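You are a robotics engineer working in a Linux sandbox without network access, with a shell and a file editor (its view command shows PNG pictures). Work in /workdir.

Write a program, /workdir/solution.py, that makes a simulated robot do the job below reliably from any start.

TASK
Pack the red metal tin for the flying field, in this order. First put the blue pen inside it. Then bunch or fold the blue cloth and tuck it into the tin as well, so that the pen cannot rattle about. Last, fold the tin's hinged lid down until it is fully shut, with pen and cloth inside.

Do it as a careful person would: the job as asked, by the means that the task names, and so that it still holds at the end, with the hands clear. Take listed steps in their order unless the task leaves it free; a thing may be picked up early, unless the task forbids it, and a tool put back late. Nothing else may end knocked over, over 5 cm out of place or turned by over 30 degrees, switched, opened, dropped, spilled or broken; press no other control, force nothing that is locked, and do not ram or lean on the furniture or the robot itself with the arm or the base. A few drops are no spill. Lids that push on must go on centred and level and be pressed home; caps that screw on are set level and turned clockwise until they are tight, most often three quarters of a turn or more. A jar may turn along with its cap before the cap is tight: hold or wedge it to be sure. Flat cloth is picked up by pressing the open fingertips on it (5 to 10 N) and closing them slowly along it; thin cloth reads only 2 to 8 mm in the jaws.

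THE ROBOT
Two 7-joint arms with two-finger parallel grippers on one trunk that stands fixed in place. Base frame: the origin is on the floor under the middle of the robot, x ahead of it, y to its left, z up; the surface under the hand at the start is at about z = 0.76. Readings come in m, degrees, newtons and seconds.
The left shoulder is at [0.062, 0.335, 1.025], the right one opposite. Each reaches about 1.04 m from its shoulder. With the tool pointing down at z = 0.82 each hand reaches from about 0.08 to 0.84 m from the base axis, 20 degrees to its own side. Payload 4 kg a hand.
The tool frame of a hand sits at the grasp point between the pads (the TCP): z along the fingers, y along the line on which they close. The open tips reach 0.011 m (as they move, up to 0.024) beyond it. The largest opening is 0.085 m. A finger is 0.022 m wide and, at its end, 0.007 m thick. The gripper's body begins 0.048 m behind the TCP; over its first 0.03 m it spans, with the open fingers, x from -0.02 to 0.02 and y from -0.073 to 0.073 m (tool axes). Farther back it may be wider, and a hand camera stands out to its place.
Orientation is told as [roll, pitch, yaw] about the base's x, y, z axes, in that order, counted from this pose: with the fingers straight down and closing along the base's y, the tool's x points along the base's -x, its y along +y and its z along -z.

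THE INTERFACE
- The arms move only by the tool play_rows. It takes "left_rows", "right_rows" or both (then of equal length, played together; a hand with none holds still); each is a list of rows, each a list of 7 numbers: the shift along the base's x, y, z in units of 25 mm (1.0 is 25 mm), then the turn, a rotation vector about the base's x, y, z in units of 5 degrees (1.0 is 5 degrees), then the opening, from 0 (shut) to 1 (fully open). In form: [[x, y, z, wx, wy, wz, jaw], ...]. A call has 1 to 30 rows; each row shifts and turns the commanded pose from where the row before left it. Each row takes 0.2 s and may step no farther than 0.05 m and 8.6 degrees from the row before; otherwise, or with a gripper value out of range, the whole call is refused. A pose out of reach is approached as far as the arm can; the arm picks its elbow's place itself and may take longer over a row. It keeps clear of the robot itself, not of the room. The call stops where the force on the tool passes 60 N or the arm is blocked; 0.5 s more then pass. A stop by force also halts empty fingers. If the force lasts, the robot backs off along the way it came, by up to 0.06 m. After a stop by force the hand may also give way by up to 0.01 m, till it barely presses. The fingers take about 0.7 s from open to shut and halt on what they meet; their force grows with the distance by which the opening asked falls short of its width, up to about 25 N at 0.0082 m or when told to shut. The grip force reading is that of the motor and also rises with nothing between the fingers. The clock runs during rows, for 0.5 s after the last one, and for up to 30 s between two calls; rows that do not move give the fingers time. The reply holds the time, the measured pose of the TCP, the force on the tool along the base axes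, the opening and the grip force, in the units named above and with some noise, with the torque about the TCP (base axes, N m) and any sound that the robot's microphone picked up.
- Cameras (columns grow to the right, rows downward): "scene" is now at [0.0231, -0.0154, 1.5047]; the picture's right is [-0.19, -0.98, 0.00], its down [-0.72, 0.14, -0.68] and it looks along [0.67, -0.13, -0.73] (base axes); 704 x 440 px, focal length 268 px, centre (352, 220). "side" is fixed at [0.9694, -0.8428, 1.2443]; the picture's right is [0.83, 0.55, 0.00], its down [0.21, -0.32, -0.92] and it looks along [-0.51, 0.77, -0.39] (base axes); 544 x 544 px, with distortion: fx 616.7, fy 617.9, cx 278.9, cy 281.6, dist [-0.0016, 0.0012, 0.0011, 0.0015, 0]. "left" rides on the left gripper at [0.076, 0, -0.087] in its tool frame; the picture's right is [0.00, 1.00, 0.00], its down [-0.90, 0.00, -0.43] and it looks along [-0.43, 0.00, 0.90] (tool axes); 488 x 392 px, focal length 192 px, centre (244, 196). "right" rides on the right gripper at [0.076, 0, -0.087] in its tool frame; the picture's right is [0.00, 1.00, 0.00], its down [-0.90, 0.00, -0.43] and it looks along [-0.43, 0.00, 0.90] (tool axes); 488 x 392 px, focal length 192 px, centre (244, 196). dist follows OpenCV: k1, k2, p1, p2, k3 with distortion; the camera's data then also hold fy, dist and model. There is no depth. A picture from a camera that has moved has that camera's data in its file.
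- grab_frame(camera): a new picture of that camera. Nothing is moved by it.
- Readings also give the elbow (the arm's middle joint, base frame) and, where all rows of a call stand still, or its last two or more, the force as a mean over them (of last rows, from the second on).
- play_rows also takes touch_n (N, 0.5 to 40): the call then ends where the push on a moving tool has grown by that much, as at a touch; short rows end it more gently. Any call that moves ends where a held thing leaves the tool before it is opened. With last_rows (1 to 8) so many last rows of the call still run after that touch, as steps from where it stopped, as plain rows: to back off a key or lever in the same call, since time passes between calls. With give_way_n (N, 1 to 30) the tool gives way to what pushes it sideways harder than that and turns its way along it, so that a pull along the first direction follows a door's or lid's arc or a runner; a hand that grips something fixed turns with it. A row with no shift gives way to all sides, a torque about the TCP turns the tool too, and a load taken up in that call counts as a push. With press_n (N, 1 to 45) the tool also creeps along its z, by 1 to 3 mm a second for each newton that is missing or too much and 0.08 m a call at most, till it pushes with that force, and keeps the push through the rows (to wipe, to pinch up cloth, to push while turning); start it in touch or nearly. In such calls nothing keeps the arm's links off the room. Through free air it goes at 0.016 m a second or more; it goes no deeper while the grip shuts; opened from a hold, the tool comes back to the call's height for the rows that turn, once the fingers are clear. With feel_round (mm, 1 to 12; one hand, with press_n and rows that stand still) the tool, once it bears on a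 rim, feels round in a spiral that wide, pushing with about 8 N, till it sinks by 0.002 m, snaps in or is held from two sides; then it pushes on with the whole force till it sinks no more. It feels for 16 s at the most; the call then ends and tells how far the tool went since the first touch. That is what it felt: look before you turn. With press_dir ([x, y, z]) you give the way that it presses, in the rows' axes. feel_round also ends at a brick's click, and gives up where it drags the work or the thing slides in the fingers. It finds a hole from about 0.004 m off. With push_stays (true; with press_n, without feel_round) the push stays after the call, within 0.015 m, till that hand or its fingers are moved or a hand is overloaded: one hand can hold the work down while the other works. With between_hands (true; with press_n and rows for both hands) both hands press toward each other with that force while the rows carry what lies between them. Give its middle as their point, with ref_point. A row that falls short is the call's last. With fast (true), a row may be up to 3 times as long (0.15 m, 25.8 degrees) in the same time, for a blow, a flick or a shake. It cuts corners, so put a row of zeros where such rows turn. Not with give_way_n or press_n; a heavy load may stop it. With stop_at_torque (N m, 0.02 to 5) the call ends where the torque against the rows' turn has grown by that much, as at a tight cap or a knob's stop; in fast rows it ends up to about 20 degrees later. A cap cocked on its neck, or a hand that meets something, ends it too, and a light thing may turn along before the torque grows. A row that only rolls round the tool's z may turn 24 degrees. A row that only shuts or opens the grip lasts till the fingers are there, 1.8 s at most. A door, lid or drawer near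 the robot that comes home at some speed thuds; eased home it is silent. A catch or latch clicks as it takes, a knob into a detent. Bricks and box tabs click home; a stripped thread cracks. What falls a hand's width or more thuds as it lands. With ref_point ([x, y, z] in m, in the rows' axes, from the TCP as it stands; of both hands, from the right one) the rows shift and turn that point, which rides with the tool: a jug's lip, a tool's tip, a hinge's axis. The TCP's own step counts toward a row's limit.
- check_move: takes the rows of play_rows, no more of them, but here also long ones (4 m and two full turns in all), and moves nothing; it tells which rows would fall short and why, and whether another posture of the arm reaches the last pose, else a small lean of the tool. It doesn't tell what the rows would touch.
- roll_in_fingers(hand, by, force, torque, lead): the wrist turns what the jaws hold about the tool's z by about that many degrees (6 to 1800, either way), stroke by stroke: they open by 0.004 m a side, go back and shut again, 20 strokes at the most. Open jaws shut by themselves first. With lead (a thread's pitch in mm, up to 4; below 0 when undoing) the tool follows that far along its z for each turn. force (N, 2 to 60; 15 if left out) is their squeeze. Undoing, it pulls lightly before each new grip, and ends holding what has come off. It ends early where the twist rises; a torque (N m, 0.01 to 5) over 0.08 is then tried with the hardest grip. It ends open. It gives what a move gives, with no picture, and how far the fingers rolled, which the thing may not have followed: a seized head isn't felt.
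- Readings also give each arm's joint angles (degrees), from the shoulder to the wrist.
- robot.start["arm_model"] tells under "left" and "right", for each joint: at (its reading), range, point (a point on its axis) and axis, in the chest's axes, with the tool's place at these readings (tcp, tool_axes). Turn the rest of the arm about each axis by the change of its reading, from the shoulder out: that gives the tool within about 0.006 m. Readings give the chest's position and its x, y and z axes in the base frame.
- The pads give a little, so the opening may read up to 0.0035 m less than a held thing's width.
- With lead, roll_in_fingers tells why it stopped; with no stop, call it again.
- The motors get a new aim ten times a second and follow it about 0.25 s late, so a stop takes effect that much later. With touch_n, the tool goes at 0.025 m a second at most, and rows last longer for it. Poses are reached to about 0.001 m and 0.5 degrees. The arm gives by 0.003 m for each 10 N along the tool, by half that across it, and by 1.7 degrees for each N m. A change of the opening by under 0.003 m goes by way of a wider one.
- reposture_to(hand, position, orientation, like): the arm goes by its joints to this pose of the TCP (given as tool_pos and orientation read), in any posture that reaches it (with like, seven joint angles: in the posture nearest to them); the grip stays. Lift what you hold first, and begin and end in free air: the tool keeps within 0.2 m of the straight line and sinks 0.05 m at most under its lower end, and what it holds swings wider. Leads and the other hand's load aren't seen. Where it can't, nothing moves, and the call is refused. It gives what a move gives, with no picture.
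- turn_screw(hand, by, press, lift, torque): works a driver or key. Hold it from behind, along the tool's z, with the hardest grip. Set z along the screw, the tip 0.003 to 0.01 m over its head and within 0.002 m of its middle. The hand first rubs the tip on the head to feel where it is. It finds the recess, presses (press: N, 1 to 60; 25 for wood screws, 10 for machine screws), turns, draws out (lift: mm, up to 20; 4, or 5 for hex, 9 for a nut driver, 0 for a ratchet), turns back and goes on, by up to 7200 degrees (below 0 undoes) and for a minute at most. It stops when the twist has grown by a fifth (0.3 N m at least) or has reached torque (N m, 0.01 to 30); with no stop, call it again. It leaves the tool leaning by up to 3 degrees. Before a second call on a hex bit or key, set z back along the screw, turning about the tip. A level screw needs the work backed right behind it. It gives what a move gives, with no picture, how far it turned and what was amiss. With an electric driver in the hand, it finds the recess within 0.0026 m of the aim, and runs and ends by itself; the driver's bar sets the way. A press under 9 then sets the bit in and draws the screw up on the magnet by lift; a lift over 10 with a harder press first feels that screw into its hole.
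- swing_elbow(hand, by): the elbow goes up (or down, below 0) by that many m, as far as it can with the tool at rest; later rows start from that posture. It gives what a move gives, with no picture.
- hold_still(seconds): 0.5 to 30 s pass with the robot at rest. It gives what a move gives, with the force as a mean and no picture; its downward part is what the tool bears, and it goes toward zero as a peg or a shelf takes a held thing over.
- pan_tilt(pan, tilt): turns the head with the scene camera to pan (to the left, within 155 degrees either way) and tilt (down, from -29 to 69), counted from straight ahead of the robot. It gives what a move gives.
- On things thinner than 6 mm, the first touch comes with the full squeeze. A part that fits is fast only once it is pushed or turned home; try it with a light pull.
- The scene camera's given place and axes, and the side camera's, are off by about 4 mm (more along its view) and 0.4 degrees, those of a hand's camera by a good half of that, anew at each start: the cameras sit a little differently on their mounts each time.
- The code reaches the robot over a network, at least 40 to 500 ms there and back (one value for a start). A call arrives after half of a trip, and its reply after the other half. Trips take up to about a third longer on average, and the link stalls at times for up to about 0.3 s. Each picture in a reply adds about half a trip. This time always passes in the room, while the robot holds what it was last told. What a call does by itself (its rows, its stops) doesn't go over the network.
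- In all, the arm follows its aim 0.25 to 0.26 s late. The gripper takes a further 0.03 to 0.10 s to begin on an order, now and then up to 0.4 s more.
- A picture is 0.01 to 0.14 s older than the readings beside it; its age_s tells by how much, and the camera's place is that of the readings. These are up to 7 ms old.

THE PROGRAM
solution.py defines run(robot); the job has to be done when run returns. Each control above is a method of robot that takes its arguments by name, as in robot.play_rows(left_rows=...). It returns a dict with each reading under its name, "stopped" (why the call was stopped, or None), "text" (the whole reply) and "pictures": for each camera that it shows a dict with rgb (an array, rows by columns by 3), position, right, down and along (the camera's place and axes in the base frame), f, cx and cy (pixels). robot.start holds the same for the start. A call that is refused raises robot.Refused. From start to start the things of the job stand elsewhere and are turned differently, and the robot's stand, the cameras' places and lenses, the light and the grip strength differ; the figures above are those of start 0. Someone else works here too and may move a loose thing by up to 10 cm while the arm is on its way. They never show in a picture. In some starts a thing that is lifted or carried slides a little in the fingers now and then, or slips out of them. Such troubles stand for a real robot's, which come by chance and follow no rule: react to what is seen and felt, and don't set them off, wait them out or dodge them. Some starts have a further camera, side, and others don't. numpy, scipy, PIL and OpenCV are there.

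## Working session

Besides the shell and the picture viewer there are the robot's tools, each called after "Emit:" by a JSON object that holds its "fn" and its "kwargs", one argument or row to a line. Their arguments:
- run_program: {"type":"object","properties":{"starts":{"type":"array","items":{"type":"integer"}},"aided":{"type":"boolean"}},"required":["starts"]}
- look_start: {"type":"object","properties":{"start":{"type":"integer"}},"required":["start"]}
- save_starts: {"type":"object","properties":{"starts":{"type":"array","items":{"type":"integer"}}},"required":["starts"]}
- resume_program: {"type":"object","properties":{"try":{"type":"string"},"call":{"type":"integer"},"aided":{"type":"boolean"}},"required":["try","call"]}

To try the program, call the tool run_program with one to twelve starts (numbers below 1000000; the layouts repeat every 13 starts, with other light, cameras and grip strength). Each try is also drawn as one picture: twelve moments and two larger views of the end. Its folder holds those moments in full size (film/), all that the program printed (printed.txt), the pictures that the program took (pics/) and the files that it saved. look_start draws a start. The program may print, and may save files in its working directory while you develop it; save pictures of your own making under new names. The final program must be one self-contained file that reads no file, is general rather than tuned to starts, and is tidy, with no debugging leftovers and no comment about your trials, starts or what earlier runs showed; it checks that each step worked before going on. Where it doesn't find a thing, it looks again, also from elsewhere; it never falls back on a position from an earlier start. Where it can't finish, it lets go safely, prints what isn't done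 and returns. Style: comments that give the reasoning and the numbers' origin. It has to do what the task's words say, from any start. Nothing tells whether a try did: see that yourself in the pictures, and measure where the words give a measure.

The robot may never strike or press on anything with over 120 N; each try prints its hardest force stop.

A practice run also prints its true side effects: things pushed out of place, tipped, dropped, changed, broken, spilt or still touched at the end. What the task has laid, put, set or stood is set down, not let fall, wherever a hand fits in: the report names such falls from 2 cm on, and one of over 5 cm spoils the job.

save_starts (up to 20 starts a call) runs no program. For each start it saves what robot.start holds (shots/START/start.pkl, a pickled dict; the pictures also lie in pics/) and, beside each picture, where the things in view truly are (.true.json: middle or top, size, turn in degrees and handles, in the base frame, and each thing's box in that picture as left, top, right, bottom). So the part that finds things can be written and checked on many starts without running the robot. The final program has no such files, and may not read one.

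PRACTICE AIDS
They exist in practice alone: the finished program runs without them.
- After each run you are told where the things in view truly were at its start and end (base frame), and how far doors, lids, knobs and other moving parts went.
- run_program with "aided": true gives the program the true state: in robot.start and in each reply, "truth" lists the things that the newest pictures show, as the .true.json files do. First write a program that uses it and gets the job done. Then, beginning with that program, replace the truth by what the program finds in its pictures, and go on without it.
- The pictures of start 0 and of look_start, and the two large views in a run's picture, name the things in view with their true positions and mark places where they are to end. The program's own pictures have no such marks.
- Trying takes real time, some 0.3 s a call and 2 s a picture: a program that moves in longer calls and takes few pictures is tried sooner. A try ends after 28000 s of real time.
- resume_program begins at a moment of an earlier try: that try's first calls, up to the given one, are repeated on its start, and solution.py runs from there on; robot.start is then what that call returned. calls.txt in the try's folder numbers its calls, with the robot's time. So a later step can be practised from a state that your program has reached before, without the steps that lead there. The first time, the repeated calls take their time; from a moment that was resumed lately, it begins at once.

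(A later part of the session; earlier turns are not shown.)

```bash
cd /workdir && cat src/b_see.py
```

```text
# ---------------------------------------------------------------- pictures

class View:
    """One picture with its camera and its colour masks."""

    def __init__(self, picture, finger_gap=None, mount=np.zeros(6)):
        """finger_gap is given for a hand camera; mount corrects its place (see set_mount)."""
        self.focal = np.array([picture["f"], picture.get("fy", picture["f"])])
        self.centre = np.array([picture["cx"], picture["cy"]]) - 0.5   # pixel middles are whole numbers
        self.told_eye = np.array(picture["position"], float)
        self.told_axes = np.array([picture["right"], picture["down"], picture["along"]], float)
        self.set_mount(mount)
        rgb = np.ascontiguousarray(picture["rgb"])
        if picture.get("dist") is not None:
            lens = np.array([[self.focal[0], 0, self.centre[0]], [0, self.focal[1], self.centre[1]], [0, 0, 1]])
            rgb = cv2.undistort(rgb, lens, np.array(picture["dist"], float))
        self.rgb = cv2.GaussianBlur(rgb.astype(np.float32), (0, 0), 0.6)
        self.shape = rgb.shape[:2]

        # The hues are: tin 0 to 8, bench 31 to 42, cloth 212 to 219, pen 237 to 264, each
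        # range allowing for the cameras' colour casts. The limits lie between them.
        hue, saturation, value = cv2.split(cv2.cvtColor(self.rgb / 255, cv2.COLOR_RGB2HSV))
        self.value = value
        self.red = ((hue < 17) | (hue > 335)) & (saturation > 0.42) & (value > 0.04)
        self.cloth = (hue > 200) & (hue < 229) & (saturation > 0.26) & (value > 0.2)
        self.pen = (hue >= 229) & (hue < 280) & (saturation > 0.3) & (saturation * value > 0.09)
        self.bluish = self.rgb[..., 2] > self.rgb[..., 0]   # enough to tell things from the tin's dark red inside
        self.fingers = self._finger_mask(finger_gap)

    def _finger_mask(self, gap):
        """Where the hand's own fingers may be: a roof shape with a slot between the pads.

        The tips appear just below the picture's middle row, about 0.12 m from the
        lens. The linkage falls away from them by at least 0.38 rows a column, and
        the palm closes the slot 118 rows below the middle.
        """
        if gap is None:
            return np.zeros(self.shape, bool)
        rows, columns = np.indices(self.shape)
        aside = np.abs(columns - self.centre[0]) - self.focal[0] * gap / 2 / 0.12
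        below = rows - self.centre[1]
        return (below > 4 + 0.38 * np.maximum(aside - 22, 0)) & ((aside > -4) | (below > 118))

    def set_mount(self, mount):
        """Correct the told pose by a shift and a turn, both in the camera's own axes."""
        self.eye = self.told_eye + mount[:3] @ self.told_axes
        self.axes = turn(mount[3:]).T @ self.told_axes

    def depth(self, points):
        return (points - self.eye) @ self.axes[2]

    def project(self, points):
        local = (points - self.eye) @ self.axes.T
        return self.centre + self.focal * local[..., :2] / np.maximum(local[..., 2:], 1e-3)

    def rays(self, pixels):
        flat = (np.asarray(pixels, float) - self.centre) / self.focal
        return flat @ self.axes[:2] + self.axes[2]

    def at_height(self, pixels, z):
        """Where the pixels' rays meet the level plane at z (far off, for rays that rise)."""
        rays = self.rays(pixels)
        return self.eye + rays * (z - self.eye[2]) / np.minimum(rays[..., 2:], -1e-3)

    def sample(self, image, pixels, outside=0.0):
        return map_coordinates(image.astype(np.float32), [pixels[..., 1], pixels[..., 0]], order=1, cval=outside)

    def fill(self, points):
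        """The mask of the convex body spanned by the points, as far as it is before the lens."""
        mask = np.zeros(self.shape, np.uint8)
        points = points[self.depth(points) > 0.01]
        if len(points) >= 3:
            outline = cv2.convexHull(np.round(self.project(points) * 8).astype(np.int32))
            cv2.fillConvexPoly(mask, outline, 1, shift=3)
        return mask > 0

    def cuts_off(self, pixels):
        """Whether a patch runs into the picture's border or the fingers."""
        return bool((pixels < 2).any() or (pixels > np.array(self.shape[::-1]) - 3).any()
                    or self.fingers[np.minimum(pixels[:, 1] + 2, self.shape[0] - 1), pixels[:, 0]].any())


def grown(mask, pixels):
    return cv2.dilate(mask.astype(np.uint8), np.ones((2 * pixels + 1,) * 2, np.uint8)) > 0


def patches(mask, least, bridge=0):
    """The (column, row) pixels of each patch, largest first; gaps of 2 * bridge pixels are crossed."""
    count, labels = cv2.connectedComponents(grown(mask, bridge).astype(np.uint8))
    sizes = np.bincount(labels[mask], minlength=count)
    return [np.argwhere(mask & (labels == k))[:, ::-1] for k in np.argsort(-sizes) if k and sizes[k] >= least]


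def on_bench(point):
    """Whether a place is on the part of the bench that the hands can work on."""
    return 0.15 < point[0] < 1.0 and abs(point[1]) < 0.9


# ---------------------------------------------------------------- finding the tin

class Block(NamedTuple):
    """A rectangular body: its middle, its axes (as rows) and its half sizes."""
    middle: np.ndarray
    axes: np.ndarray
    half: np.ndarray

    def points(self, shares):
        return self.middle + (shares * self.half) @ self.axes


def _block_edges():
    """Points along the 12 edges of a block, in shares of its half sizes, with the axis each runs along."""
    shares, runs = [], []
    for run, count in enumerate((28, 14, 10)):
        for a, b in itertools.product((-1, 1), repeat=2):
            for t in np.linspace(-1, 1, count):
                shares.append(np.insert([float(a), float(b)], run, t))
                runs.append(run)
    return np.array(shares), np.array(runs)


EDGE_SHARES, EDGE_RUNS = _block_edges()


class Tin(NamedTuple):
    """Where the tin stands, the heading of its hinge, and how far its lid is open."""
    x: float
    y: float
    yaw: float
    lid: float

    @property
    def along(self):
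        return direction(self.yaw)

    @property
    def back(self):
        return direction(self.yaw + 90)

    def point(self, along=0.0, back=0.0, up=0.0):
        return np.array([self.x, self.y, TABLE + up]) + along * self.along + back * self.back

    def local(self, points):
        return (points - self.point()) @ np.array([self.along, self.back, UP]).T

    def spoke(self, angle):
        """The direction from the hinge across the lid, were it open by this angle."""
        return -self.back * math.cos(math.radians(angle)) + UP * math.sin(math.radians(angle))

    def on_lid(self, angle, out):
        return self.point(0, HINGE_BACK, RIM) + out * self.spoke(angle)

    def blocks(self):
        near, far = LID_SPAN
        top = self.spoke(self.lid + 90)
        body = Block(self.point(up=RIM / 2), np.array([self.along, self.back, UP]),
                     np.array([HALF_LENGTH, HALF_WIDTH, RIM / 2]))
        lid = Block(self.on_lid(self.lid, (near + far) / 2) + top * LID_SHEET / 2,
                    np.array([self.along, self.spoke(self.lid), top]),
                    np.array([HALF_LENGTH, (far - near) / 2, LID_SHEET / 2]))
        return body, lid

    def silhouette(self, view):
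        body, lid = self.blocks()
        return view.fill(body.points(EDGE_SHARES)) | view.fill(lid.points(EDGE_SHARES))

    def mouth(self, view, margin=0.0):
        """The mask of the opening inside the rim, widened by the margin."""
        half = np.array([HALF_LENGTH - WALL + margin, HALF_WIDTH - WALL + margin, 0.0])
        return view.fill(Block(self.point(up=RIM), np.array([self.along, self.back, UP]), half).points(EDGE_SHARES))

    @functools.lru_cache(maxsize=1)
    def skeleton(self):
        """Points along the edges of the body and all over the lid."""
        body, lid = self.blocks()
        across_lid = [self.on_lid(self.lid, out) + along * self.along
                      for out in np.linspace(0.03, TAB_END, 8) for along in np.linspace(-0.09, 0.09, 19)]
        return np.vstack([body.points(EDGE_SHARES), lid.points(EDGE_SHARES), across_lid])

    def obstructs(self, pose, gap, margin=0.004):
        """Whether the hand, come along its fingers to this pose, would touch the tin's rim or lid."""
        x, y, z = ((self.skeleton() - pose.place) @ pose.axes).T
        half_y = np.minimum(np.interp(-z, HAND_HEIGHTS, HAND_HALF_Y) + gap / 2, HAND_WIDEST)
        return bool(((z < tip_reach(gap) + margin) & (np.abs(y) < half_y + margin)
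                     & (x < np.interp(-z, HAND_HEIGHTS, HAND_CAMERA_SIDE) + margin)
                     & (-x < np.interp(-z, HAND_HEIGHTS, HAND_FAR_SIDE) + margin)).any())

    def shift_from(self, other):
        """How far the tin's ends lie from where they lay."""
        return max(level_distance(self.point(end), other.point(end)) for end in (-HALF_LENGTH, HALF_LENGTH))


def tin_match(tin, view):
    """Overlap (0 to 1) of the model's silhouette with the red near it, where nothing hides it."""
    model = tin.silhouette(view)
    judged = grown(model, 25) & ~(view.fingers | view.cloth | view.pen | (tin.mouth(view) & view.bluish))
    return (model & view.red & judged).sum() / max(((model | view.red) & judged).sum(), 500)


def outline_marks(tin, view, reach):
    """Pair points of the model's outline with the nearest edge of the red, within reach pixels.

    Gives, for the body and the lid: the points (as shares), the edge pixels and the outward normals.
    """
    model = tin.silhouette(view)
    hidden = grown(view.fingers | view.cloth | view.pen, 2)
    steps = np.arange(-reach - 2, reach + 2.1, 0.5)
    marks = []
    for block in tin.blocks():
        # An edge is on the outline where exactly one of its two faces is turned to the lens.
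        eye = (view.eye - block.middle) @ block.axes.T / block.half
        facing = (EDGE_SHARES * eye > 1) & (np.arange(3) != EDGE_RUNS[:, None])
        points = block.points(EDGE_SHARES)
        pixels = view.project(points)
        run = view.project(points + 1e-4 * block.axes[EDGE_RUNS]) - pixels
        normals = run[:, ::-1] * [1, -1] / (np.linalg.norm(run, axis=1, keepdims=True) + 1e-12)
        inward = view.project(points + 1e-3 * (block.middle - points)) - pixels
        normals *= -np.sign((normals * inward).sum(1, keepdims=True))
        keep = ((facing.sum(1) == 1) & (np.abs(EDGE_SHARES).min(1) < 0.99) & (view.depth(points) > 0.02)
                & (view.sample(model, pixels + 3 * normals, 1) < 0.1)
                & (view.sample(model, pixels - 3 * normals) > 0.9))
        shares, pixels, normals = EDGE_SHARES[keep], pixels[keep], normals[keep]

        # The edge is the steepest change of colour with red 2 pixels inside it and none 2 outside.
        lines = pixels[:, None] + steps[:, None] * normals[:, None]
        colour = np.stack([view.sample(view.rgb[..., k], lines) for k in range(3)], -1)
        red, blocked = view.sample(view.red, lines) > 0.5, view.sample(hidden, lines, 1) > 0
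        slope = np.linalg.norm(colour[:, 5:-3] - colour[:, 3:-5], axis=-1)
        allowed = red[:, :-8] & ~red[:, 8:] & ~blocked[:, :-8] & ~blocked[:, 8:]
        best = np.argmax(slope * allowed / (1 + np.abs(steps[4:-4]) / reach), axis=1)
        found = allowed.any(1)
        near = slope ** 4 * (np.abs(np.arange(slope.shape[1]) - best[:, None]) <= 2) + 1e-9
        offsets = near @ steps[4:-4] / near.sum(1)
        marks.append((shares[found], (pixels + offsets[:, None] * normals)[found], normals[found]))
    return marks


def fit_tin(tin, views, free_mount=False):
    """Slide the model until its outline lies on the red edges in all the views.

    With free_mount the views are one hand camera's, from opposite sides, and the
    error of its mount is solved for too. Gives the tin and the mount.
    """
    start = np.r_[tin, np.zeros(6 if free_mount else 0)]
    # Loose ties to the first guess settle what the views leave open. Those of the mount
    # are its errors as the robot's description gives them.
    spread = np.array([0.02, 0.02, 10.0, 5.0] + [0.0025] * 3 + [0.25] * 3)[:len(start)]

    def misfit(values, marks):
        blocks, errors = Tin(*values[:4]).blocks(), [(values - start) / spread]
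        for view, view_marks in zip(views, marks):
            if free_mount:
                view.set_mount(values[4:])
            for block, (shares, edges, normals) in zip(blocks, view_marks):
                errors.append(((view.project(block.points(shares)) - edges) * normals).sum(1))
        return np.concatenate(errors)

    values = start
    for reach in (12, 7, 4, 3):
        marks = [outline_marks(Tin(*values[:4]), view, reach) for view in views]
        values = least_squares(misfit, values, args=(marks,), x_scale=spread, loss="cauchy",
                               f_scale=reach / 3, max_nfev=12).x
        misfit(values, marks)         # leaves the views at the solved mount
    return Tin(*map(float, values[:4])), values[4:]


def search_tin(views, last=None):
    """The tin that best explains a large red patch in these views, or None.

    One silhouette may fit two ways round when the lid shows edge-on, so every guess is
    judged in all the views. A shut tin always does, so it is taken to face as it last did.
    """
    def score(tin):
        return sum(tin_match(tin, view) for view in views)

    shapes = [(yaw, LID_OPEN) for yaw in range(0, 360, 15)]
    if last is not None:
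        shapes += [(last.yaw + turned, 0.0) for turned in range(-45, 46, 15)]
    fits = []
    for view in views:
        guesses = []
        for pixels in patches(view.red & ~view.fingers, 400, bridge=3)[:2]:
            seen = view.at_height(pixels.mean(0), TABLE + RIM)
            if not on_bench(seen):
                continue
            for yaw, lid in shapes:
                # Lay the middle of the model's silhouette on the middle of the patch.
                tin = Tin(seen[0], seen[1], yaw, lid)
                for _ in range(2):
                    shape = cv2.moments((tin.silhouette(view) & ~view.fingers).astype(np.uint8))
                    if shape["m00"]:
                        middle = np.array([shape["m10"], shape["m01"]]) / shape["m00"]
                        shift = seen - view.at_height(middle, TABLE + RIM)
                        tin = tin._replace(x=tin.x + shift[0], y=tin.y + shift[1])
                guesses.append(tin)
        fits += [fit_tin(tin, views)[0] for tin in sorted(guesses, key=score)[-3:]]
    return max(fits, key=score, default=None)


# ---------------------------------------------------------------- finding the pen and the cloth

class Pen(NamedTuple):
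    """The middle of the blue barrel, the direction of the tip, and how well it looks like the pen."""
    barrel: np.ndarray
    tipward: np.ndarray
    likeness: float

    @property
    def middle(self):
        return self.barrel + self.tipward * (PEN_LENGTH - PEN_BARREL) / 2


def spread_axes(points):
    """The mean of points on a level plane, and the directions of their length and width."""
    mean = points.mean(0)
    lengthwise = np.append(np.linalg.eigh(np.cov((points - mean)[:, :2].T))[1][:, 1], 0.0)
    return mean, lengthwise, np.cross(UP, lengthwise)


def find_pens(view, z=TABLE + PEN_RADIUS):
    """Thin deep-blue streaks of about the barrel's size lying at this height, the likeliest first."""
    pens = []
    for pixels in patches(view.pen & ~view.fingers, 12, bridge=2):
        points = view.at_height(pixels, z)
        mean, lengthwise, crosswise = spread_axes(points)
        if not on_bench(mean):
            continue
        along = (points - mean) @ lengthwise
        length = np.ptp(along)
        width = np.std((points - mean) @ crosswise) * math.sqrt(12)   # of an evenly filled strip
        if not 0.55 * PEN_BARREL < length < 1.5 * PEN_BARREL or width > 0.22 * length:
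            continue
        barrel = mean + lengthwise * (along.min() + along.max()) / 2
        # The black tip lies 0.016 to 0.032 m beyond one end of the blue: the darker end.
        beyond = (length / 2 + np.linspace(0.016, 0.032, 9))[:, None]
        light = [view.sample(view.value, view.project(barrel + sign * beyond * lengthwise), 1).mean()
                 for sign in (1, -1)]
        tipward = lengthwise if light[0] < light[1] else -lengthwise
        likeness = math.exp(-((length - PEN_BARREL) / 0.035) ** 2 - ((width - 2 * PEN_RADIUS) / 0.012) ** 2)
        pens.append(Pen(barrel, tipward, likeness * (0.6 if view.cuts_off(pixels) else 1.0)))
    return sorted(pens, key=lambda pen: -pen.likeness)


class Cloth(NamedTuple):
    """A light-blue patch: its middle, the direction of its length, its size, and whether all of it shows."""
    middle: np.ndarray
    lengthwise: np.ndarray
    length: float
    area: float
    whole: bool


def find_cloths(view, z=TABLE):
    """Light-blue patches on the bench, largest first."""
    cloths = []
    for pixels in patches(view.cloth & ~view.fingers, 150, bridge=1):
        points = view.at_height(pixels, z)
        outline = cv2.convexHull(points[:, :2].astype(np.float32))
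        (x, y), sides, angle = cv2.minAreaRect(outline)
        # A pixel covers depth^2 / f^2 square to its ray, and more on a slanting plane.
        area = (view.depth(points) ** 2 / view.focal.prod() / np.abs(view.rays(pixels)[:, 2])).sum()
        if on_bench((x, y)) and max(sides) < 0.32 and area > 0.002:
            lengthwise = direction(angle if sides[0] > sides[1] else angle + 90)
            cloths.append(Cloth(np.array([x, y, z]), lengthwise, max(sides), area, not view.cuts_off(pixels)))
    return sorted(cloths, key=lambda cloth: -cloth.area)


def cloth_share(tin, views):
    """How much of the tin's mouth shows cloth; all of the cloth fills a quarter to a half of it."""
    return np.mean([(view.bluish & ~view.pen)[tin.mouth(view)].mean() for view in views])


class RimSpot(NamedTuple):
    """A place on the rim in the tin's own axes, and the direction from its wall into the tin."""
    along: float
    back: float
    inward: np.ndarray


def cloth_on_rim(tin, views, margin):
    """The middle of the longest stretch of the rim, widened by the margin, that cloth covers in all the views.

    Gives None if the rim is bare.
    """
    corners = [tin.point(a * (HALF_LENGTH + margin), b * (HALF_WIDTH + margin), RIM)
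               for a, b in ((1, 1), (-1, 1), (-1, -1), (1, -1))]
    spot, longest = None, 0
    for start, end in zip(corners, corners[1:] + corners[:1]):
        points = np.linspace(start, end, round(level_distance(start, end) / 0.003))
        covered = np.all([view.sample(view.cloth, view.project(points)) > 0.5 for view in views], axis=0)
        for is_covered, group in itertools.groupby(range(len(points)), key=covered.__getitem__):
            stretch = points[list(group)]
            if is_covered and len(stretch) > longest:
                longest = len(stretch)
                spot = RimSpot(*tin.local(stretch.mean(0))[:2], direction(heading(end - start) + 90))
    return spot
```

```bash
cd /workdir && cat src/c_arm.py
```

```text
# ---------------------------------------------------------------- moving an arm

ROW_TIME, ROW_SHIFT, ROW_TURN, MOST_ROWS = 0.2, 0.025, 5.0, 30   # units and limit of play_rows
LEVEL_AXES = np.diag([-1.0, 1.0, -1.0])   # the tool's axes at orientation [0, 0, 0]
GIVE = 0.0003                     # how far the arm yields along the tool for each newton
CLEAR_HEIGHT = TABLE + 0.225      # the open lid stands 0.18 high, and the fingertips need 0.024 more


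class Arm:
    """One arm. It keeps the commanded pose, since rows count from that and not from the reading."""

    def __init__(self, robot, side):
        self.robot, self.side = robot, side
        self.readings = robot.start
        self.pose = self.measured
        self.opening = min(self.gap, FULL_GAP)
        self.hang = 0.0               # how far the load may hang under the fingertips
        model = robot.start["arm_model"][side]
        shoulder, elbow, wrist = (np.array(model["point"][joint]) for joint in (1, 3, 5))
        self.shoulder = shoulder + robot.start["chest position"]
        self.upper_arm = np.linalg.norm(elbow - shoulder)
        self.forearm = np.linalg.norm(wrist - elbow)
        self.hand = np.linalg.norm(model["tcp"] - wrist)

    @property
    def measured(self):
        axes = Rotation.from_euler("xyz", self.readings[self.side + "_orientation"], degrees=True).as_matrix()
        return Pose(np.array(self.readings[self.side + "_tool_pos"]), axes @ LEVEL_AXES)

    @property
    def gap(self):
        return self.readings[self.side + "_finger_gap"]

    def holds(self):
        """Whether the shut fingers have something in them; empty they read 0.0001, with the cloth 0.002 or more."""
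        return self.opening == 0 and self.gap > 0.0008

    def outward(self, place):
        """The heading from the shoulder to a place."""
        return heading(place - self.shoulder)

    def twist(self, pose):
        """About the last joint's angle at this pose: 0 with the camera outward, and it ends at 175."""
        return wrap(heading(pose.axes[:, 0]) - self.outward(pose.place))

    def outer_side(self, place, line):
        """Of the two directions along a line, the one for the camera that twists the wrist less."""
        return line if line @ (place - self.shoulder) > 0 else -line

    def wrist(self, pose):
        """From the shoulder to the wrist."""
        return pose.drawn_back(self.hand).place - self.shoulder

    def reaches(self, pose):
        """Whether the pose keeps the elbow (2 to 145), the wrist's bend (117) and its twist off their ends."""
        wrist = self.wrist(pose)
        span = np.linalg.norm(wrist)
        elbow = 180 - corner_angle(self.upper_arm, self.forearm, span)
        # The wrist bends least with the elbow swung into the plane of the shoulder and the hand.
        bend = math.degrees(math.acos(wrist @ pose.axes[:, 2] / span)) - corner_angle(self.forearm, span, self.upper_arm)
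        return 25 < elbow < 140 and bend < 109 and abs(self.twist(pose)) < 165

    def nearest_reachable(self, pose):
        """The pose itself, or one drawn in toward the shoulder at the same height until it is in reach."""
        inward = -direction(heading(self.wrist(pose)))
        tries = (pose.shifted(inward * by) for by in np.arange(0, 0.4, 0.005))
        return next((near for near in tries if self.reaches(near)), pose)

    def unfold(self, place):
        """Go to the place with the elbow up and the camera outward, where the wrist turns freely both ways."""
        outward = self.outward(place)
        pose = Pose(np.array(place), fingers_down(outward))
        angles = Rotation.from_matrix(pose.axes @ LEVEL_AXES).as_euler("xyz", degrees=True)
        swivel = outward if self.side == "right" else -outward   # the arms' first joints count opposite ways
        self.readings = self.robot.reposture_to(hand=self.side, position=pose.place.tolist(),
                                                orientation=angles.tolist(), like=[swivel, 15, 0, 85, 0, 80, 0])
        self.pose = pose

    def _play(self, rows, **options):
        """Play the rows; gives why they were stopped, or None."""
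        for first in range(0, len(rows), MOST_ROWS):
            part = rows[first:first + MOST_ROWS]
            self.readings = self.robot.play_rows(**{self.side + "_rows": part}, **options)
            if self.readings["stopped"]:
                self.pose = self.measured
            else:
                for row in part:
                    self.pose = Pose(self.pose.place + np.array(row[:3]) * ROW_SHIFT,
                                     turn(np.array(row[3:6]) * ROW_TURN) @ self.pose.axes)
            if self.readings["stopped"]:
                return self.readings["stopped"]
        return None

    def _rows(self, poses, openings, speed):
        """Rows through the poses at this speed, turning 7 degrees a row at most (8.6 are allowed)."""
        rows, last = [], self.pose
        for pose, opening in zip(poses, openings):
            shift = pose.place - last.place
            rotation = Rotation.from_matrix(pose.axes @ last.axes.T).as_rotvec(degrees=True)
            count = math.ceil(max(np.linalg.norm(shift) / (speed * ROW_TIME), np.linalg.norm(rotation) / 7, 0.1))
            step = np.r_[shift / ROW_SHIFT, rotation / ROW_TURN] / count
            rows += [step.tolist() + [float(opening / FULL_GAP)]] * count
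            last = pose
        return rows

    def move(self, *poses, speed=0.17, openings=None, exact=True):
        """Move through the poses and come to rest, so that a picture may be taken at once."""
        openings = [self.opening] * len(poses) if openings is None else list(openings)
        self.opening = openings[-1]
        stopped = self._play(self._rows(poses + poses[-1:], openings + openings[-1:], speed))
        if stopped:
            raise Setback(stopped)
        # Poses are reached to 0.001 and 0.5 degrees; after a larger miss, rows count from where the hand is.
        miss = max(np.linalg.norm(self.measured.place - self.pose.place) / 0.001,
                   angle_between(self.measured.axes, self.pose.axes) / 0.5)
        if miss > 3:
            self.pose = self.measured
        if miss > 8 and exact:
            raise Setback("the hand fell short of its goal")

    def feel(self, pose, force, speed=0.015):
        """Move slowly toward the pose until the hand meets this force; gives how far short it ended."""
        stopped = self._play(self._rows([pose], [self.opening], speed), touch_n=force)
        if stopped and "as much as was asked" not in stopped:
            raise Setback(stopped)
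        return float(np.linalg.norm(pose.place - self.pose.place))

    def set_opening(self, opening):
        self.opening = opening
        self._play(self._rows([self.pose] * 2, [opening] * 2, speed=1))

    def gather(self, force):
        """Shut the fingers at 0.025 m a second while pressing their tips on what lies under them."""
        closing = np.arange(self.opening, 0, -0.025 * ROW_TIME).tolist()
        openings = [self.opening] * 2 + closing + [0.0] * 3
        self.opening = 0.0
        self._play(self._rows([self.pose] * len(openings), openings, speed=1), press_n=force)
        self.pose = self.measured.drawn_back(-force * GIVE)

    def wipe(self, pose, force):
        """Slide the fingertips slowly to the pose, pressing them on what lies under them."""
        self._play(self._rows([pose], [self.opening], speed=0.02), press_n=force)
        self.pose = self.measured.drawn_back(-force * GIVE)

    def raised(self, pose, height):
        """The pose lifted to at least this height, with the fingers straight down."""
        place = np.r_[pose.place[:2], max(pose.place[2], height)]
        return self.nearest_reachable(Pose(place, fingers_down(heading(pose.axes[:, 0]))))

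    def withdraw(self):
        """Draw back slowly along the fingers, the way the hand came, until it is well above the tin's rim."""
        lift = (TABLE + 0.17 - self.pose.place[2]) / -self.pose.axes[2, 2]
        if lift > 0.01:
            self.move(self.nearest_reachable(self.pose.drawn_back(lift)), speed=0.08, exact=False)

    def travel(self, goal, opening=None):
        """Go as near to the goal as the reach allows: straight if it lies in line with the fingers, else over the top.

        Large turns go by way of the camera pointing outward, since the last joint cannot go all round.
        """
        goal = self.nearest_reachable(goal)
        opening = self.opening if opening is None else opening
        off_line = np.linalg.norm(np.cross(goal.place - self.pose.place, self.pose.axes[:, 2]))
        if off_line < 0.025 and angle_between(goal.axes, self.pose.axes) < 20:
            self.move(goal, speed=0.09, openings=[opening])
            return
        self.withdraw()
        start, end = (self.raised(pose, CLEAR_HEIGHT + self.hang) for pose in (self.pose, goal))
        poses = [start, end, goal]
        if abs(self.twist(end) - self.twist(start)) > 90:
            middle = (start.place + end.place) / 2
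            axes = fingers_down(self.outward(middle) + (self.twist(start) + self.twist(end)) / 2)
            poses.insert(1, self.nearest_reachable(Pose(middle, axes)))
        self.move(*poses, openings=[self.opening] * (len(poses) - 1) + [opening])
```

```bash
cd /workdir && sed -n 1,270p src/d_job.py
```

```text
# ---------------------------------------------------------------- the job

ATTEMPTS = 8
GOOD_MATCH = 0.75                 # a true fit of the tin overlaps its red by 0.83 to 0.98

# The shut gripper is 0.07 wide just above its pads and 0.13 at its knuckles, wider than
# the tin's mouth (0.087) and in the way of the lid. Fitting its outline into the tin's
# gives the deepest pose: leaning 12 degrees to the front, with the TCP 0.010 behind the
# middle and 0.041 above the bench, which leaves the tips 0.014 above the tin's floor.
TIN_LEAN, DEEP_BACK, DEEP_UP = 12.0, 0.010, 0.041
RELEASE_GAP = 0.018               # frees the pen or the cloth, and still fits through the mouth
PEN_GAP = 0.026                   # 0.008 to spare on each side of the pen, and slim among clutter
PINCH_GAP = 0.05                  # both tips land on an end wall (0.092), or on the tin's floor

# The lid is led by its tab, which lies loosely between the pads: the back pad tips it over,
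# and the front pad then bears it, so that one has little play. The fingers reach TAB_INSET
# past the tab's end (it stands out 0.018). To get under the tab of the level lid they lean
# LID_LEAN to the front; at more than LID_SLANT to the lid the tab would slide off the pad.
TAB_INSET, TAB_THICKNESS, FRONT_PLAY, BACK_PLAY = 0.015, 0.004, 0.002, 0.012
LID_LEAN, LID_SLANT = 35.0, 70.0

# Places to look from, as (x, y, height above the bench, lean toward the shoulder, camera's
# side counted from straight ahead). The first two cover the near and the far half of the
# bench; the others see it from elsewhere.
LOOKOUTS = ((0.38, -0.20, 0.36, 0, 0), (0.58, -0.28, 0.30, 15, 0), (0.40, 0.05, 0.33, 0, 0),
            (0.38, -0.50, 0.33, 0, 0), (0.56, -0.50, 0.30, 15, 0), (0.52, -0.05, 0.30, 20, 20),
            (0.48, -0.35, 0.36, 0, 90), (0.48, -0.10, 0.36, 0, -60))


class Packer:
    """What is known of the bench, and the steps of the job."""

    def __init__(self, robot):
        self.robot = robot
        self.arm, self.other_arm = Arm(robot, "right"), Arm(robot, "left")
        self.mount = np.zeros(6)      # the right camera's error on its mount
        self.tin = None               # the tin as last measured
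        self.pen = None               # the pen as last measured
        self.pen_near = None          # where to look first for the pen, and for the cloth
        self.cloth_near = None
        self.other_blue = []          # light-blue things that are not the cloth
        self.pen_in_hand = None       # the pen in the tool's axes, once it has been gripped
        self.cloth_taken = False
        self.taken_at = None          # the pose in which the last thing was picked up
        self.lid_blocked = False      # the lid came down but did not shut cleanly
        self.fold_margin = -0.006     # cloth seen this far inside the rim from both sides is under 0.01 below it

    def persist(self, step, goal):
        """Repeat a step until it reports that its goal is reached."""
        for attempt in range(ATTEMPTS):
            try:
                if step(attempt):
                    return
            except Setback as setback:
                print(f"Trying again: {setback}.")
        raise Unfinished(f"{ATTEMPTS} attempts did not get {goal}")

    # ------------------------------------------------------------ looking

    def look(self):
        return View(self.robot.grab_frame(camera="right")["pictures"]["right"], self.arm.gap, self.mount)

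    def look_from_head(self):
        return View(self.robot.grab_frame(camera="scene")["pictures"]["scene"])

    def look_down(self, place, camera_heading, height=TABLE + 0.29, lean=0.0):
        """A picture from over the place; leaning the wrist away from the camera makes it look farther ahead."""
        side = direction(camera_heading)
        axes = leaning(fingers_down(camera_heading), -side, lean)
        # The fingers leave the picture free from 20 degrees ahead of their line to 25 behind it.
        eye = np.r_[place[:2], height + CAMERA_UP] + 0.03 * side
        self.arm.travel(Pose(eye - axes @ [CAMERA_OUT, 0, -CAMERA_UP], axes))
        return self.look()

    def look_around(self):
        """Pictures from one lookout after another."""
        for x, y, height, lean, side in LOOKOUTS:
            axes = leaning(fingers_down(side), -direction(side), lean)
            self.arm.travel(Pose(np.array([x, y, TABLE + height]), axes))
            yield self.look()

    def prepare(self):
        """Put the left arm aside, take a first look from the head, and measure the tin."""
        self.other_arm.unfold((0.33, 0.60, TABLE + 0.40))
        self.arm.unfold((0.42, -0.42, TABLE + 0.40))
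        self.robot.pan_tilt(pan=-10, tilt=55)
        head = self.look_from_head()
        blue = find_cloths(head)
        if blue and blue[0].area > 0.012:   # flat it covers 0.026 m^2, no other blue thing over 0.007
            self.cloth_near = blue.pop(0).middle
        self.other_blue = [patch.middle for patch in blue]
        self.pen_near = next((pen.barrel for pen in find_pens(head)), None)
        self.tin = search_tin([head])
        self.find_tin()

    def find_tin(self):
        """Measure the tin from two opposite sides; the camera's own error cancels between them."""
        lookouts, rough = self.look_around(), self.tin
        while True:
            if rough is not None:
                middle = rough.point()
                sides = (90, -90) if self.arm.twist(self.arm.pose) > 0 else (-90, 90)
                views = [self.look_down(middle, self.arm.outward(middle) + side) for side in sides]
                tin = search_tin(views, self.tin)
                if tin is not None and level_distance(tin.point(), middle) < 0.12:
                    tin, mount = fit_tin(tin, views, free_mount=True)
                    if min(tin_match(tin, view) for view in views) > GOOD_MATCH:
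                        self.tin, self.mount = tin, mount
                        return
            view = next(lookouts, None)
            if view is None:
                raise Unfinished("the tin was not found")
            rough = search_tin([view, self.look_from_head()], self.tin)

    def refit_tin(self, *views):
        """The tin as new pictures show it, or None if they do not show it near where it was."""
        tin = fit_tin(self.tin, views)[0]
        stayed = min(tin_match(tin, view) for view in views) > GOOD_MATCH and tin.shift_from(self.tin) < 0.012
        return tin if stayed else None

    def watch_tin(self, take_views):
        """Views of the tin; if it has been moved, it is found again and they are taken anew."""
        for _ in range(ATTEMPTS):
            views = take_views()
            tin = self.refit_tin(*views)
            if tin is not None:
                self.tin = tin
                return views
            self.find_tin()
        raise Setback("the tin keeps moving")

    def hover_over_tin(self, deep_pose):
        """Stand above deep_pose(), just clear of the lid, and give the view from there."""
        def take_view():
            self.arm.travel(deep_pose().drawn_back(0.19))
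            return [self.look()]
        return self.watch_tin(take_view)[0]

    def look_from_corners(self):
        """Two slanting views from opposite corners of the tin; between them they show its rim from all sides."""
        def take_views():
            side = self.arm.outer_side(self.tin.point(), self.tin.back)
            # Standing 0.05 aside at 0.25 above the rim, the camera is leant 11 degrees to face the tin.
            return [self.look_down(self.tin.point(0.12 * sign) + (0.05 * sign - 0.03) * side, heading(side),
                                   CLEAR_HEIGHT + 0.015, lean=-11 * sign) for sign in (-1, 1)]
        return self.watch_tin(take_views)

    # ------------------------------------------------------------ poses

    def grip_pose(self, point, line, gap, most_roll=0):
        """The most upright pose with the fingertips at the point and the jaws closing across the line.

        It is in reach and clear of the tin, or None. Leaning along the line keeps both
        tips level, so that is preferred; it stops at 20 degrees on the camera's side,
        where the camera is still 0.07 above the tips.
        """
        outer = self.arm.outer_side(point, line)
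        options = itertools.product((1, -1), range(-40, 21, 4), range(-most_roll, most_roll + 1, 4))
        for flip, pitch, roll in sorted(options, key=lambda o: 10 * (o[0] < 0) + abs(o[1]) + 3 * abs(o[2])):
            side = flip * outer
            axes = leaning(leaning(fingers_down(heading(side)), side, pitch), np.cross(UP, side), roll)
            pose = Pose(point, axes).drawn_back(tip_reach(gap))
            if self.arm.reaches(pose) and not self.tin.obstructs(pose, gap):
                return pose
        return None

    def first_grip(self, points, lines, gap, most_roll=0):
        """The grip for the first of the points, and then of the lines, that the hand fits to."""
        for point, line in itertools.product(points, lines):
            pose = self.grip_pose(point, line, gap, most_roll)
            if pose is not None:
                return pose
        raise Setback("the hand does not fit in there")

    def deep_pose(self, along=0.0, pitch=0.0):
        """The deepest pose in the tin; along and pitch count toward the camera's side."""
        side = self.arm.outer_side(self.tin.point(), self.tin.along)
        place = self.tin.point(0, DEEP_BACK, DEEP_UP) + along * side
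        # For a tin at the edge of reach, the wrist leans in along the tin's length as well.
        for less in (0, 10, 20, 30):
            axes = leaning(leaning(fingers_down(heading(side)), side, pitch - less), -self.tin.back, TIN_LEAN)
            if self.arm.reaches(Pose(place, axes)):
                return Pose(place, axes)
        raise Unfinished("the tin is out of reach")

    def set_into_tin(self, deep_pose, force):
        """From the hover, go down into the tin, with a last look from just above its rim, and let go there."""
        # What hangs from the hand would catch in the hinge's gap, so it passes the rim more to the front.
        entry = deep_pose().shifted(-0.008 * self.tin.back)
        self.arm.travel(entry.drawn_back(0.11))
        if self.refit_tin(self.look()) is None:
            raise Setback("the tin is no longer under the hand")
        if not self.arm.holds():
            raise Setback("the hand is empty")
        self.arm.feel(entry.drawn_back(0.03), force, speed=0.025)
        if self.arm.feel(deep_pose(), force) > 0.015:
            raise Setback("the hand met something on its way into the tin")
        self.arm.set_opening(RELEASE_GAP)
        self.arm.hang = 0.0

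    # ------------------------------------------------------------ the pen

    def find_pen(self):
        """Bring the camera over the pen, and measure its place and height from two sides."""
        def candidates():
            if self.pen_near is not None:
                yield self.pen_near
            for view in self.look_around():
                yield from (pen.barrel for pen in find_pens(view)[:2])

        for place in candidates():
            outward = self.arm.outward(place)
            eyes, rays = [], []
            for aside in (0.05, -0.05):
                # Standing back and leaning 15 degrees lets the camera see to the far side of the bench.
                view = self.look_down(place - 0.08 * direction(outward) + aside * direction(outward + 90),
                                      outward, CLEAR_HEIGHT + 0.02, lean=15)
                pen = next((pen for pen in find_pens(view) if pen.likeness > 0.3), None)
                if pen is None:
                    break
                place = pen.barrel
                eyes.append(view.eye)
                rays.append(pen.barrel - view.eye)
            else:
                shares = np.linalg.lstsq(np.column_stack([rays[0], -rays[1]]), eyes[1] - eyes[0], rcond=None)[0]
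                z = (eyes[0] + shares[0] * rays[0])[2]
                # The two rays give the height to about 0.004; only a clear rise counts as lying on something.
                z = z if TABLE + 0.013 < z < TABLE + 0.1 else TABLE + PEN_RADIUS
                self.pen = next(iter(find_pens(view, z)), pen)
                self.pen_near = self.pen.barrel
                return
        raise Unfinished("the pen was not found")

    def pen_grip(self, slide):
        """The pose that has the barrel between the fingertips, this far from its middle."""
        under = self.pen.barrel + slide * self.pen.tipward - PEN_RADIUS * UP
        return self.first_grip([under], [self.pen.tipward], PEN_GAP, most_roll=24)

    def pick_pen(self, slide):
        """Grip the barrel, with two more looks on the way down."""
        for distance in (0.11, 0.045):
            self.arm.travel(self.pen_grip(slide).drawn_back(distance), PEN_GAP)
            seen = next(iter(find_pens(self.look(), self.pen.barrel[2])), None)
            if seen is None or level_distance(seen.barrel, self.pen.barrel) > 0.015:
                raise Setback("the pen is no longer where it was")
            self.pen = seen
        grip = self.pen_grip(slide)
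        self.arm.travel(grip.drawn_back(0.02))
        if self.arm.feel(grip.drawn_back(-0.008), force=3) > 0.018:
            raise Setback("a fingertip met something beside the pen")
        # The tips move 0.0012 outward as they shut, and should not drag on the bench.
        self.arm.move(self.arm.pose.shifted(0.0015 * UP))
        self.arm.set_opening(0.0)
        if not 0.005 < self.arm.gap < 0.014:   # the barrel reads 0.010
            self.arm.set_opening(PEN_GAP)
            raise Setback("the fingers missed the pen")
        self.taken_at = place, axes = self.arm.pose
        self.pen_in_hand = Pen((self.pen.barrel - place) @ axes, self.pen.tipward @ axes, 1.0)
        self.arm.hang = 0.02
        self.arm.move(self.arm.pose.drawn_back(0.03), speed=0.05)

    def see_held_pen(self, view):
        """Note how far the pen has slid in the fingers, from the barrel's end on the camera's side."""
        held, (place, axes) = self.pen_in_hand, self.arm.measured
        outward = held.tipward * math.copysign(1, held.tipward[0])
        steps = np.arange(0.0, PEN_BARREL, 0.001)
        line = place + (held.barrel + steps[:, None] * outward) @ axes.T
        blue = view.sample(grown(view.pen, 3), view.project(line)) > 0.5
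        if blue.any():
            slid = steps[blue].max() - 0.002 - PEN_BARREL / 2   # growing the mask adds 0.002
```

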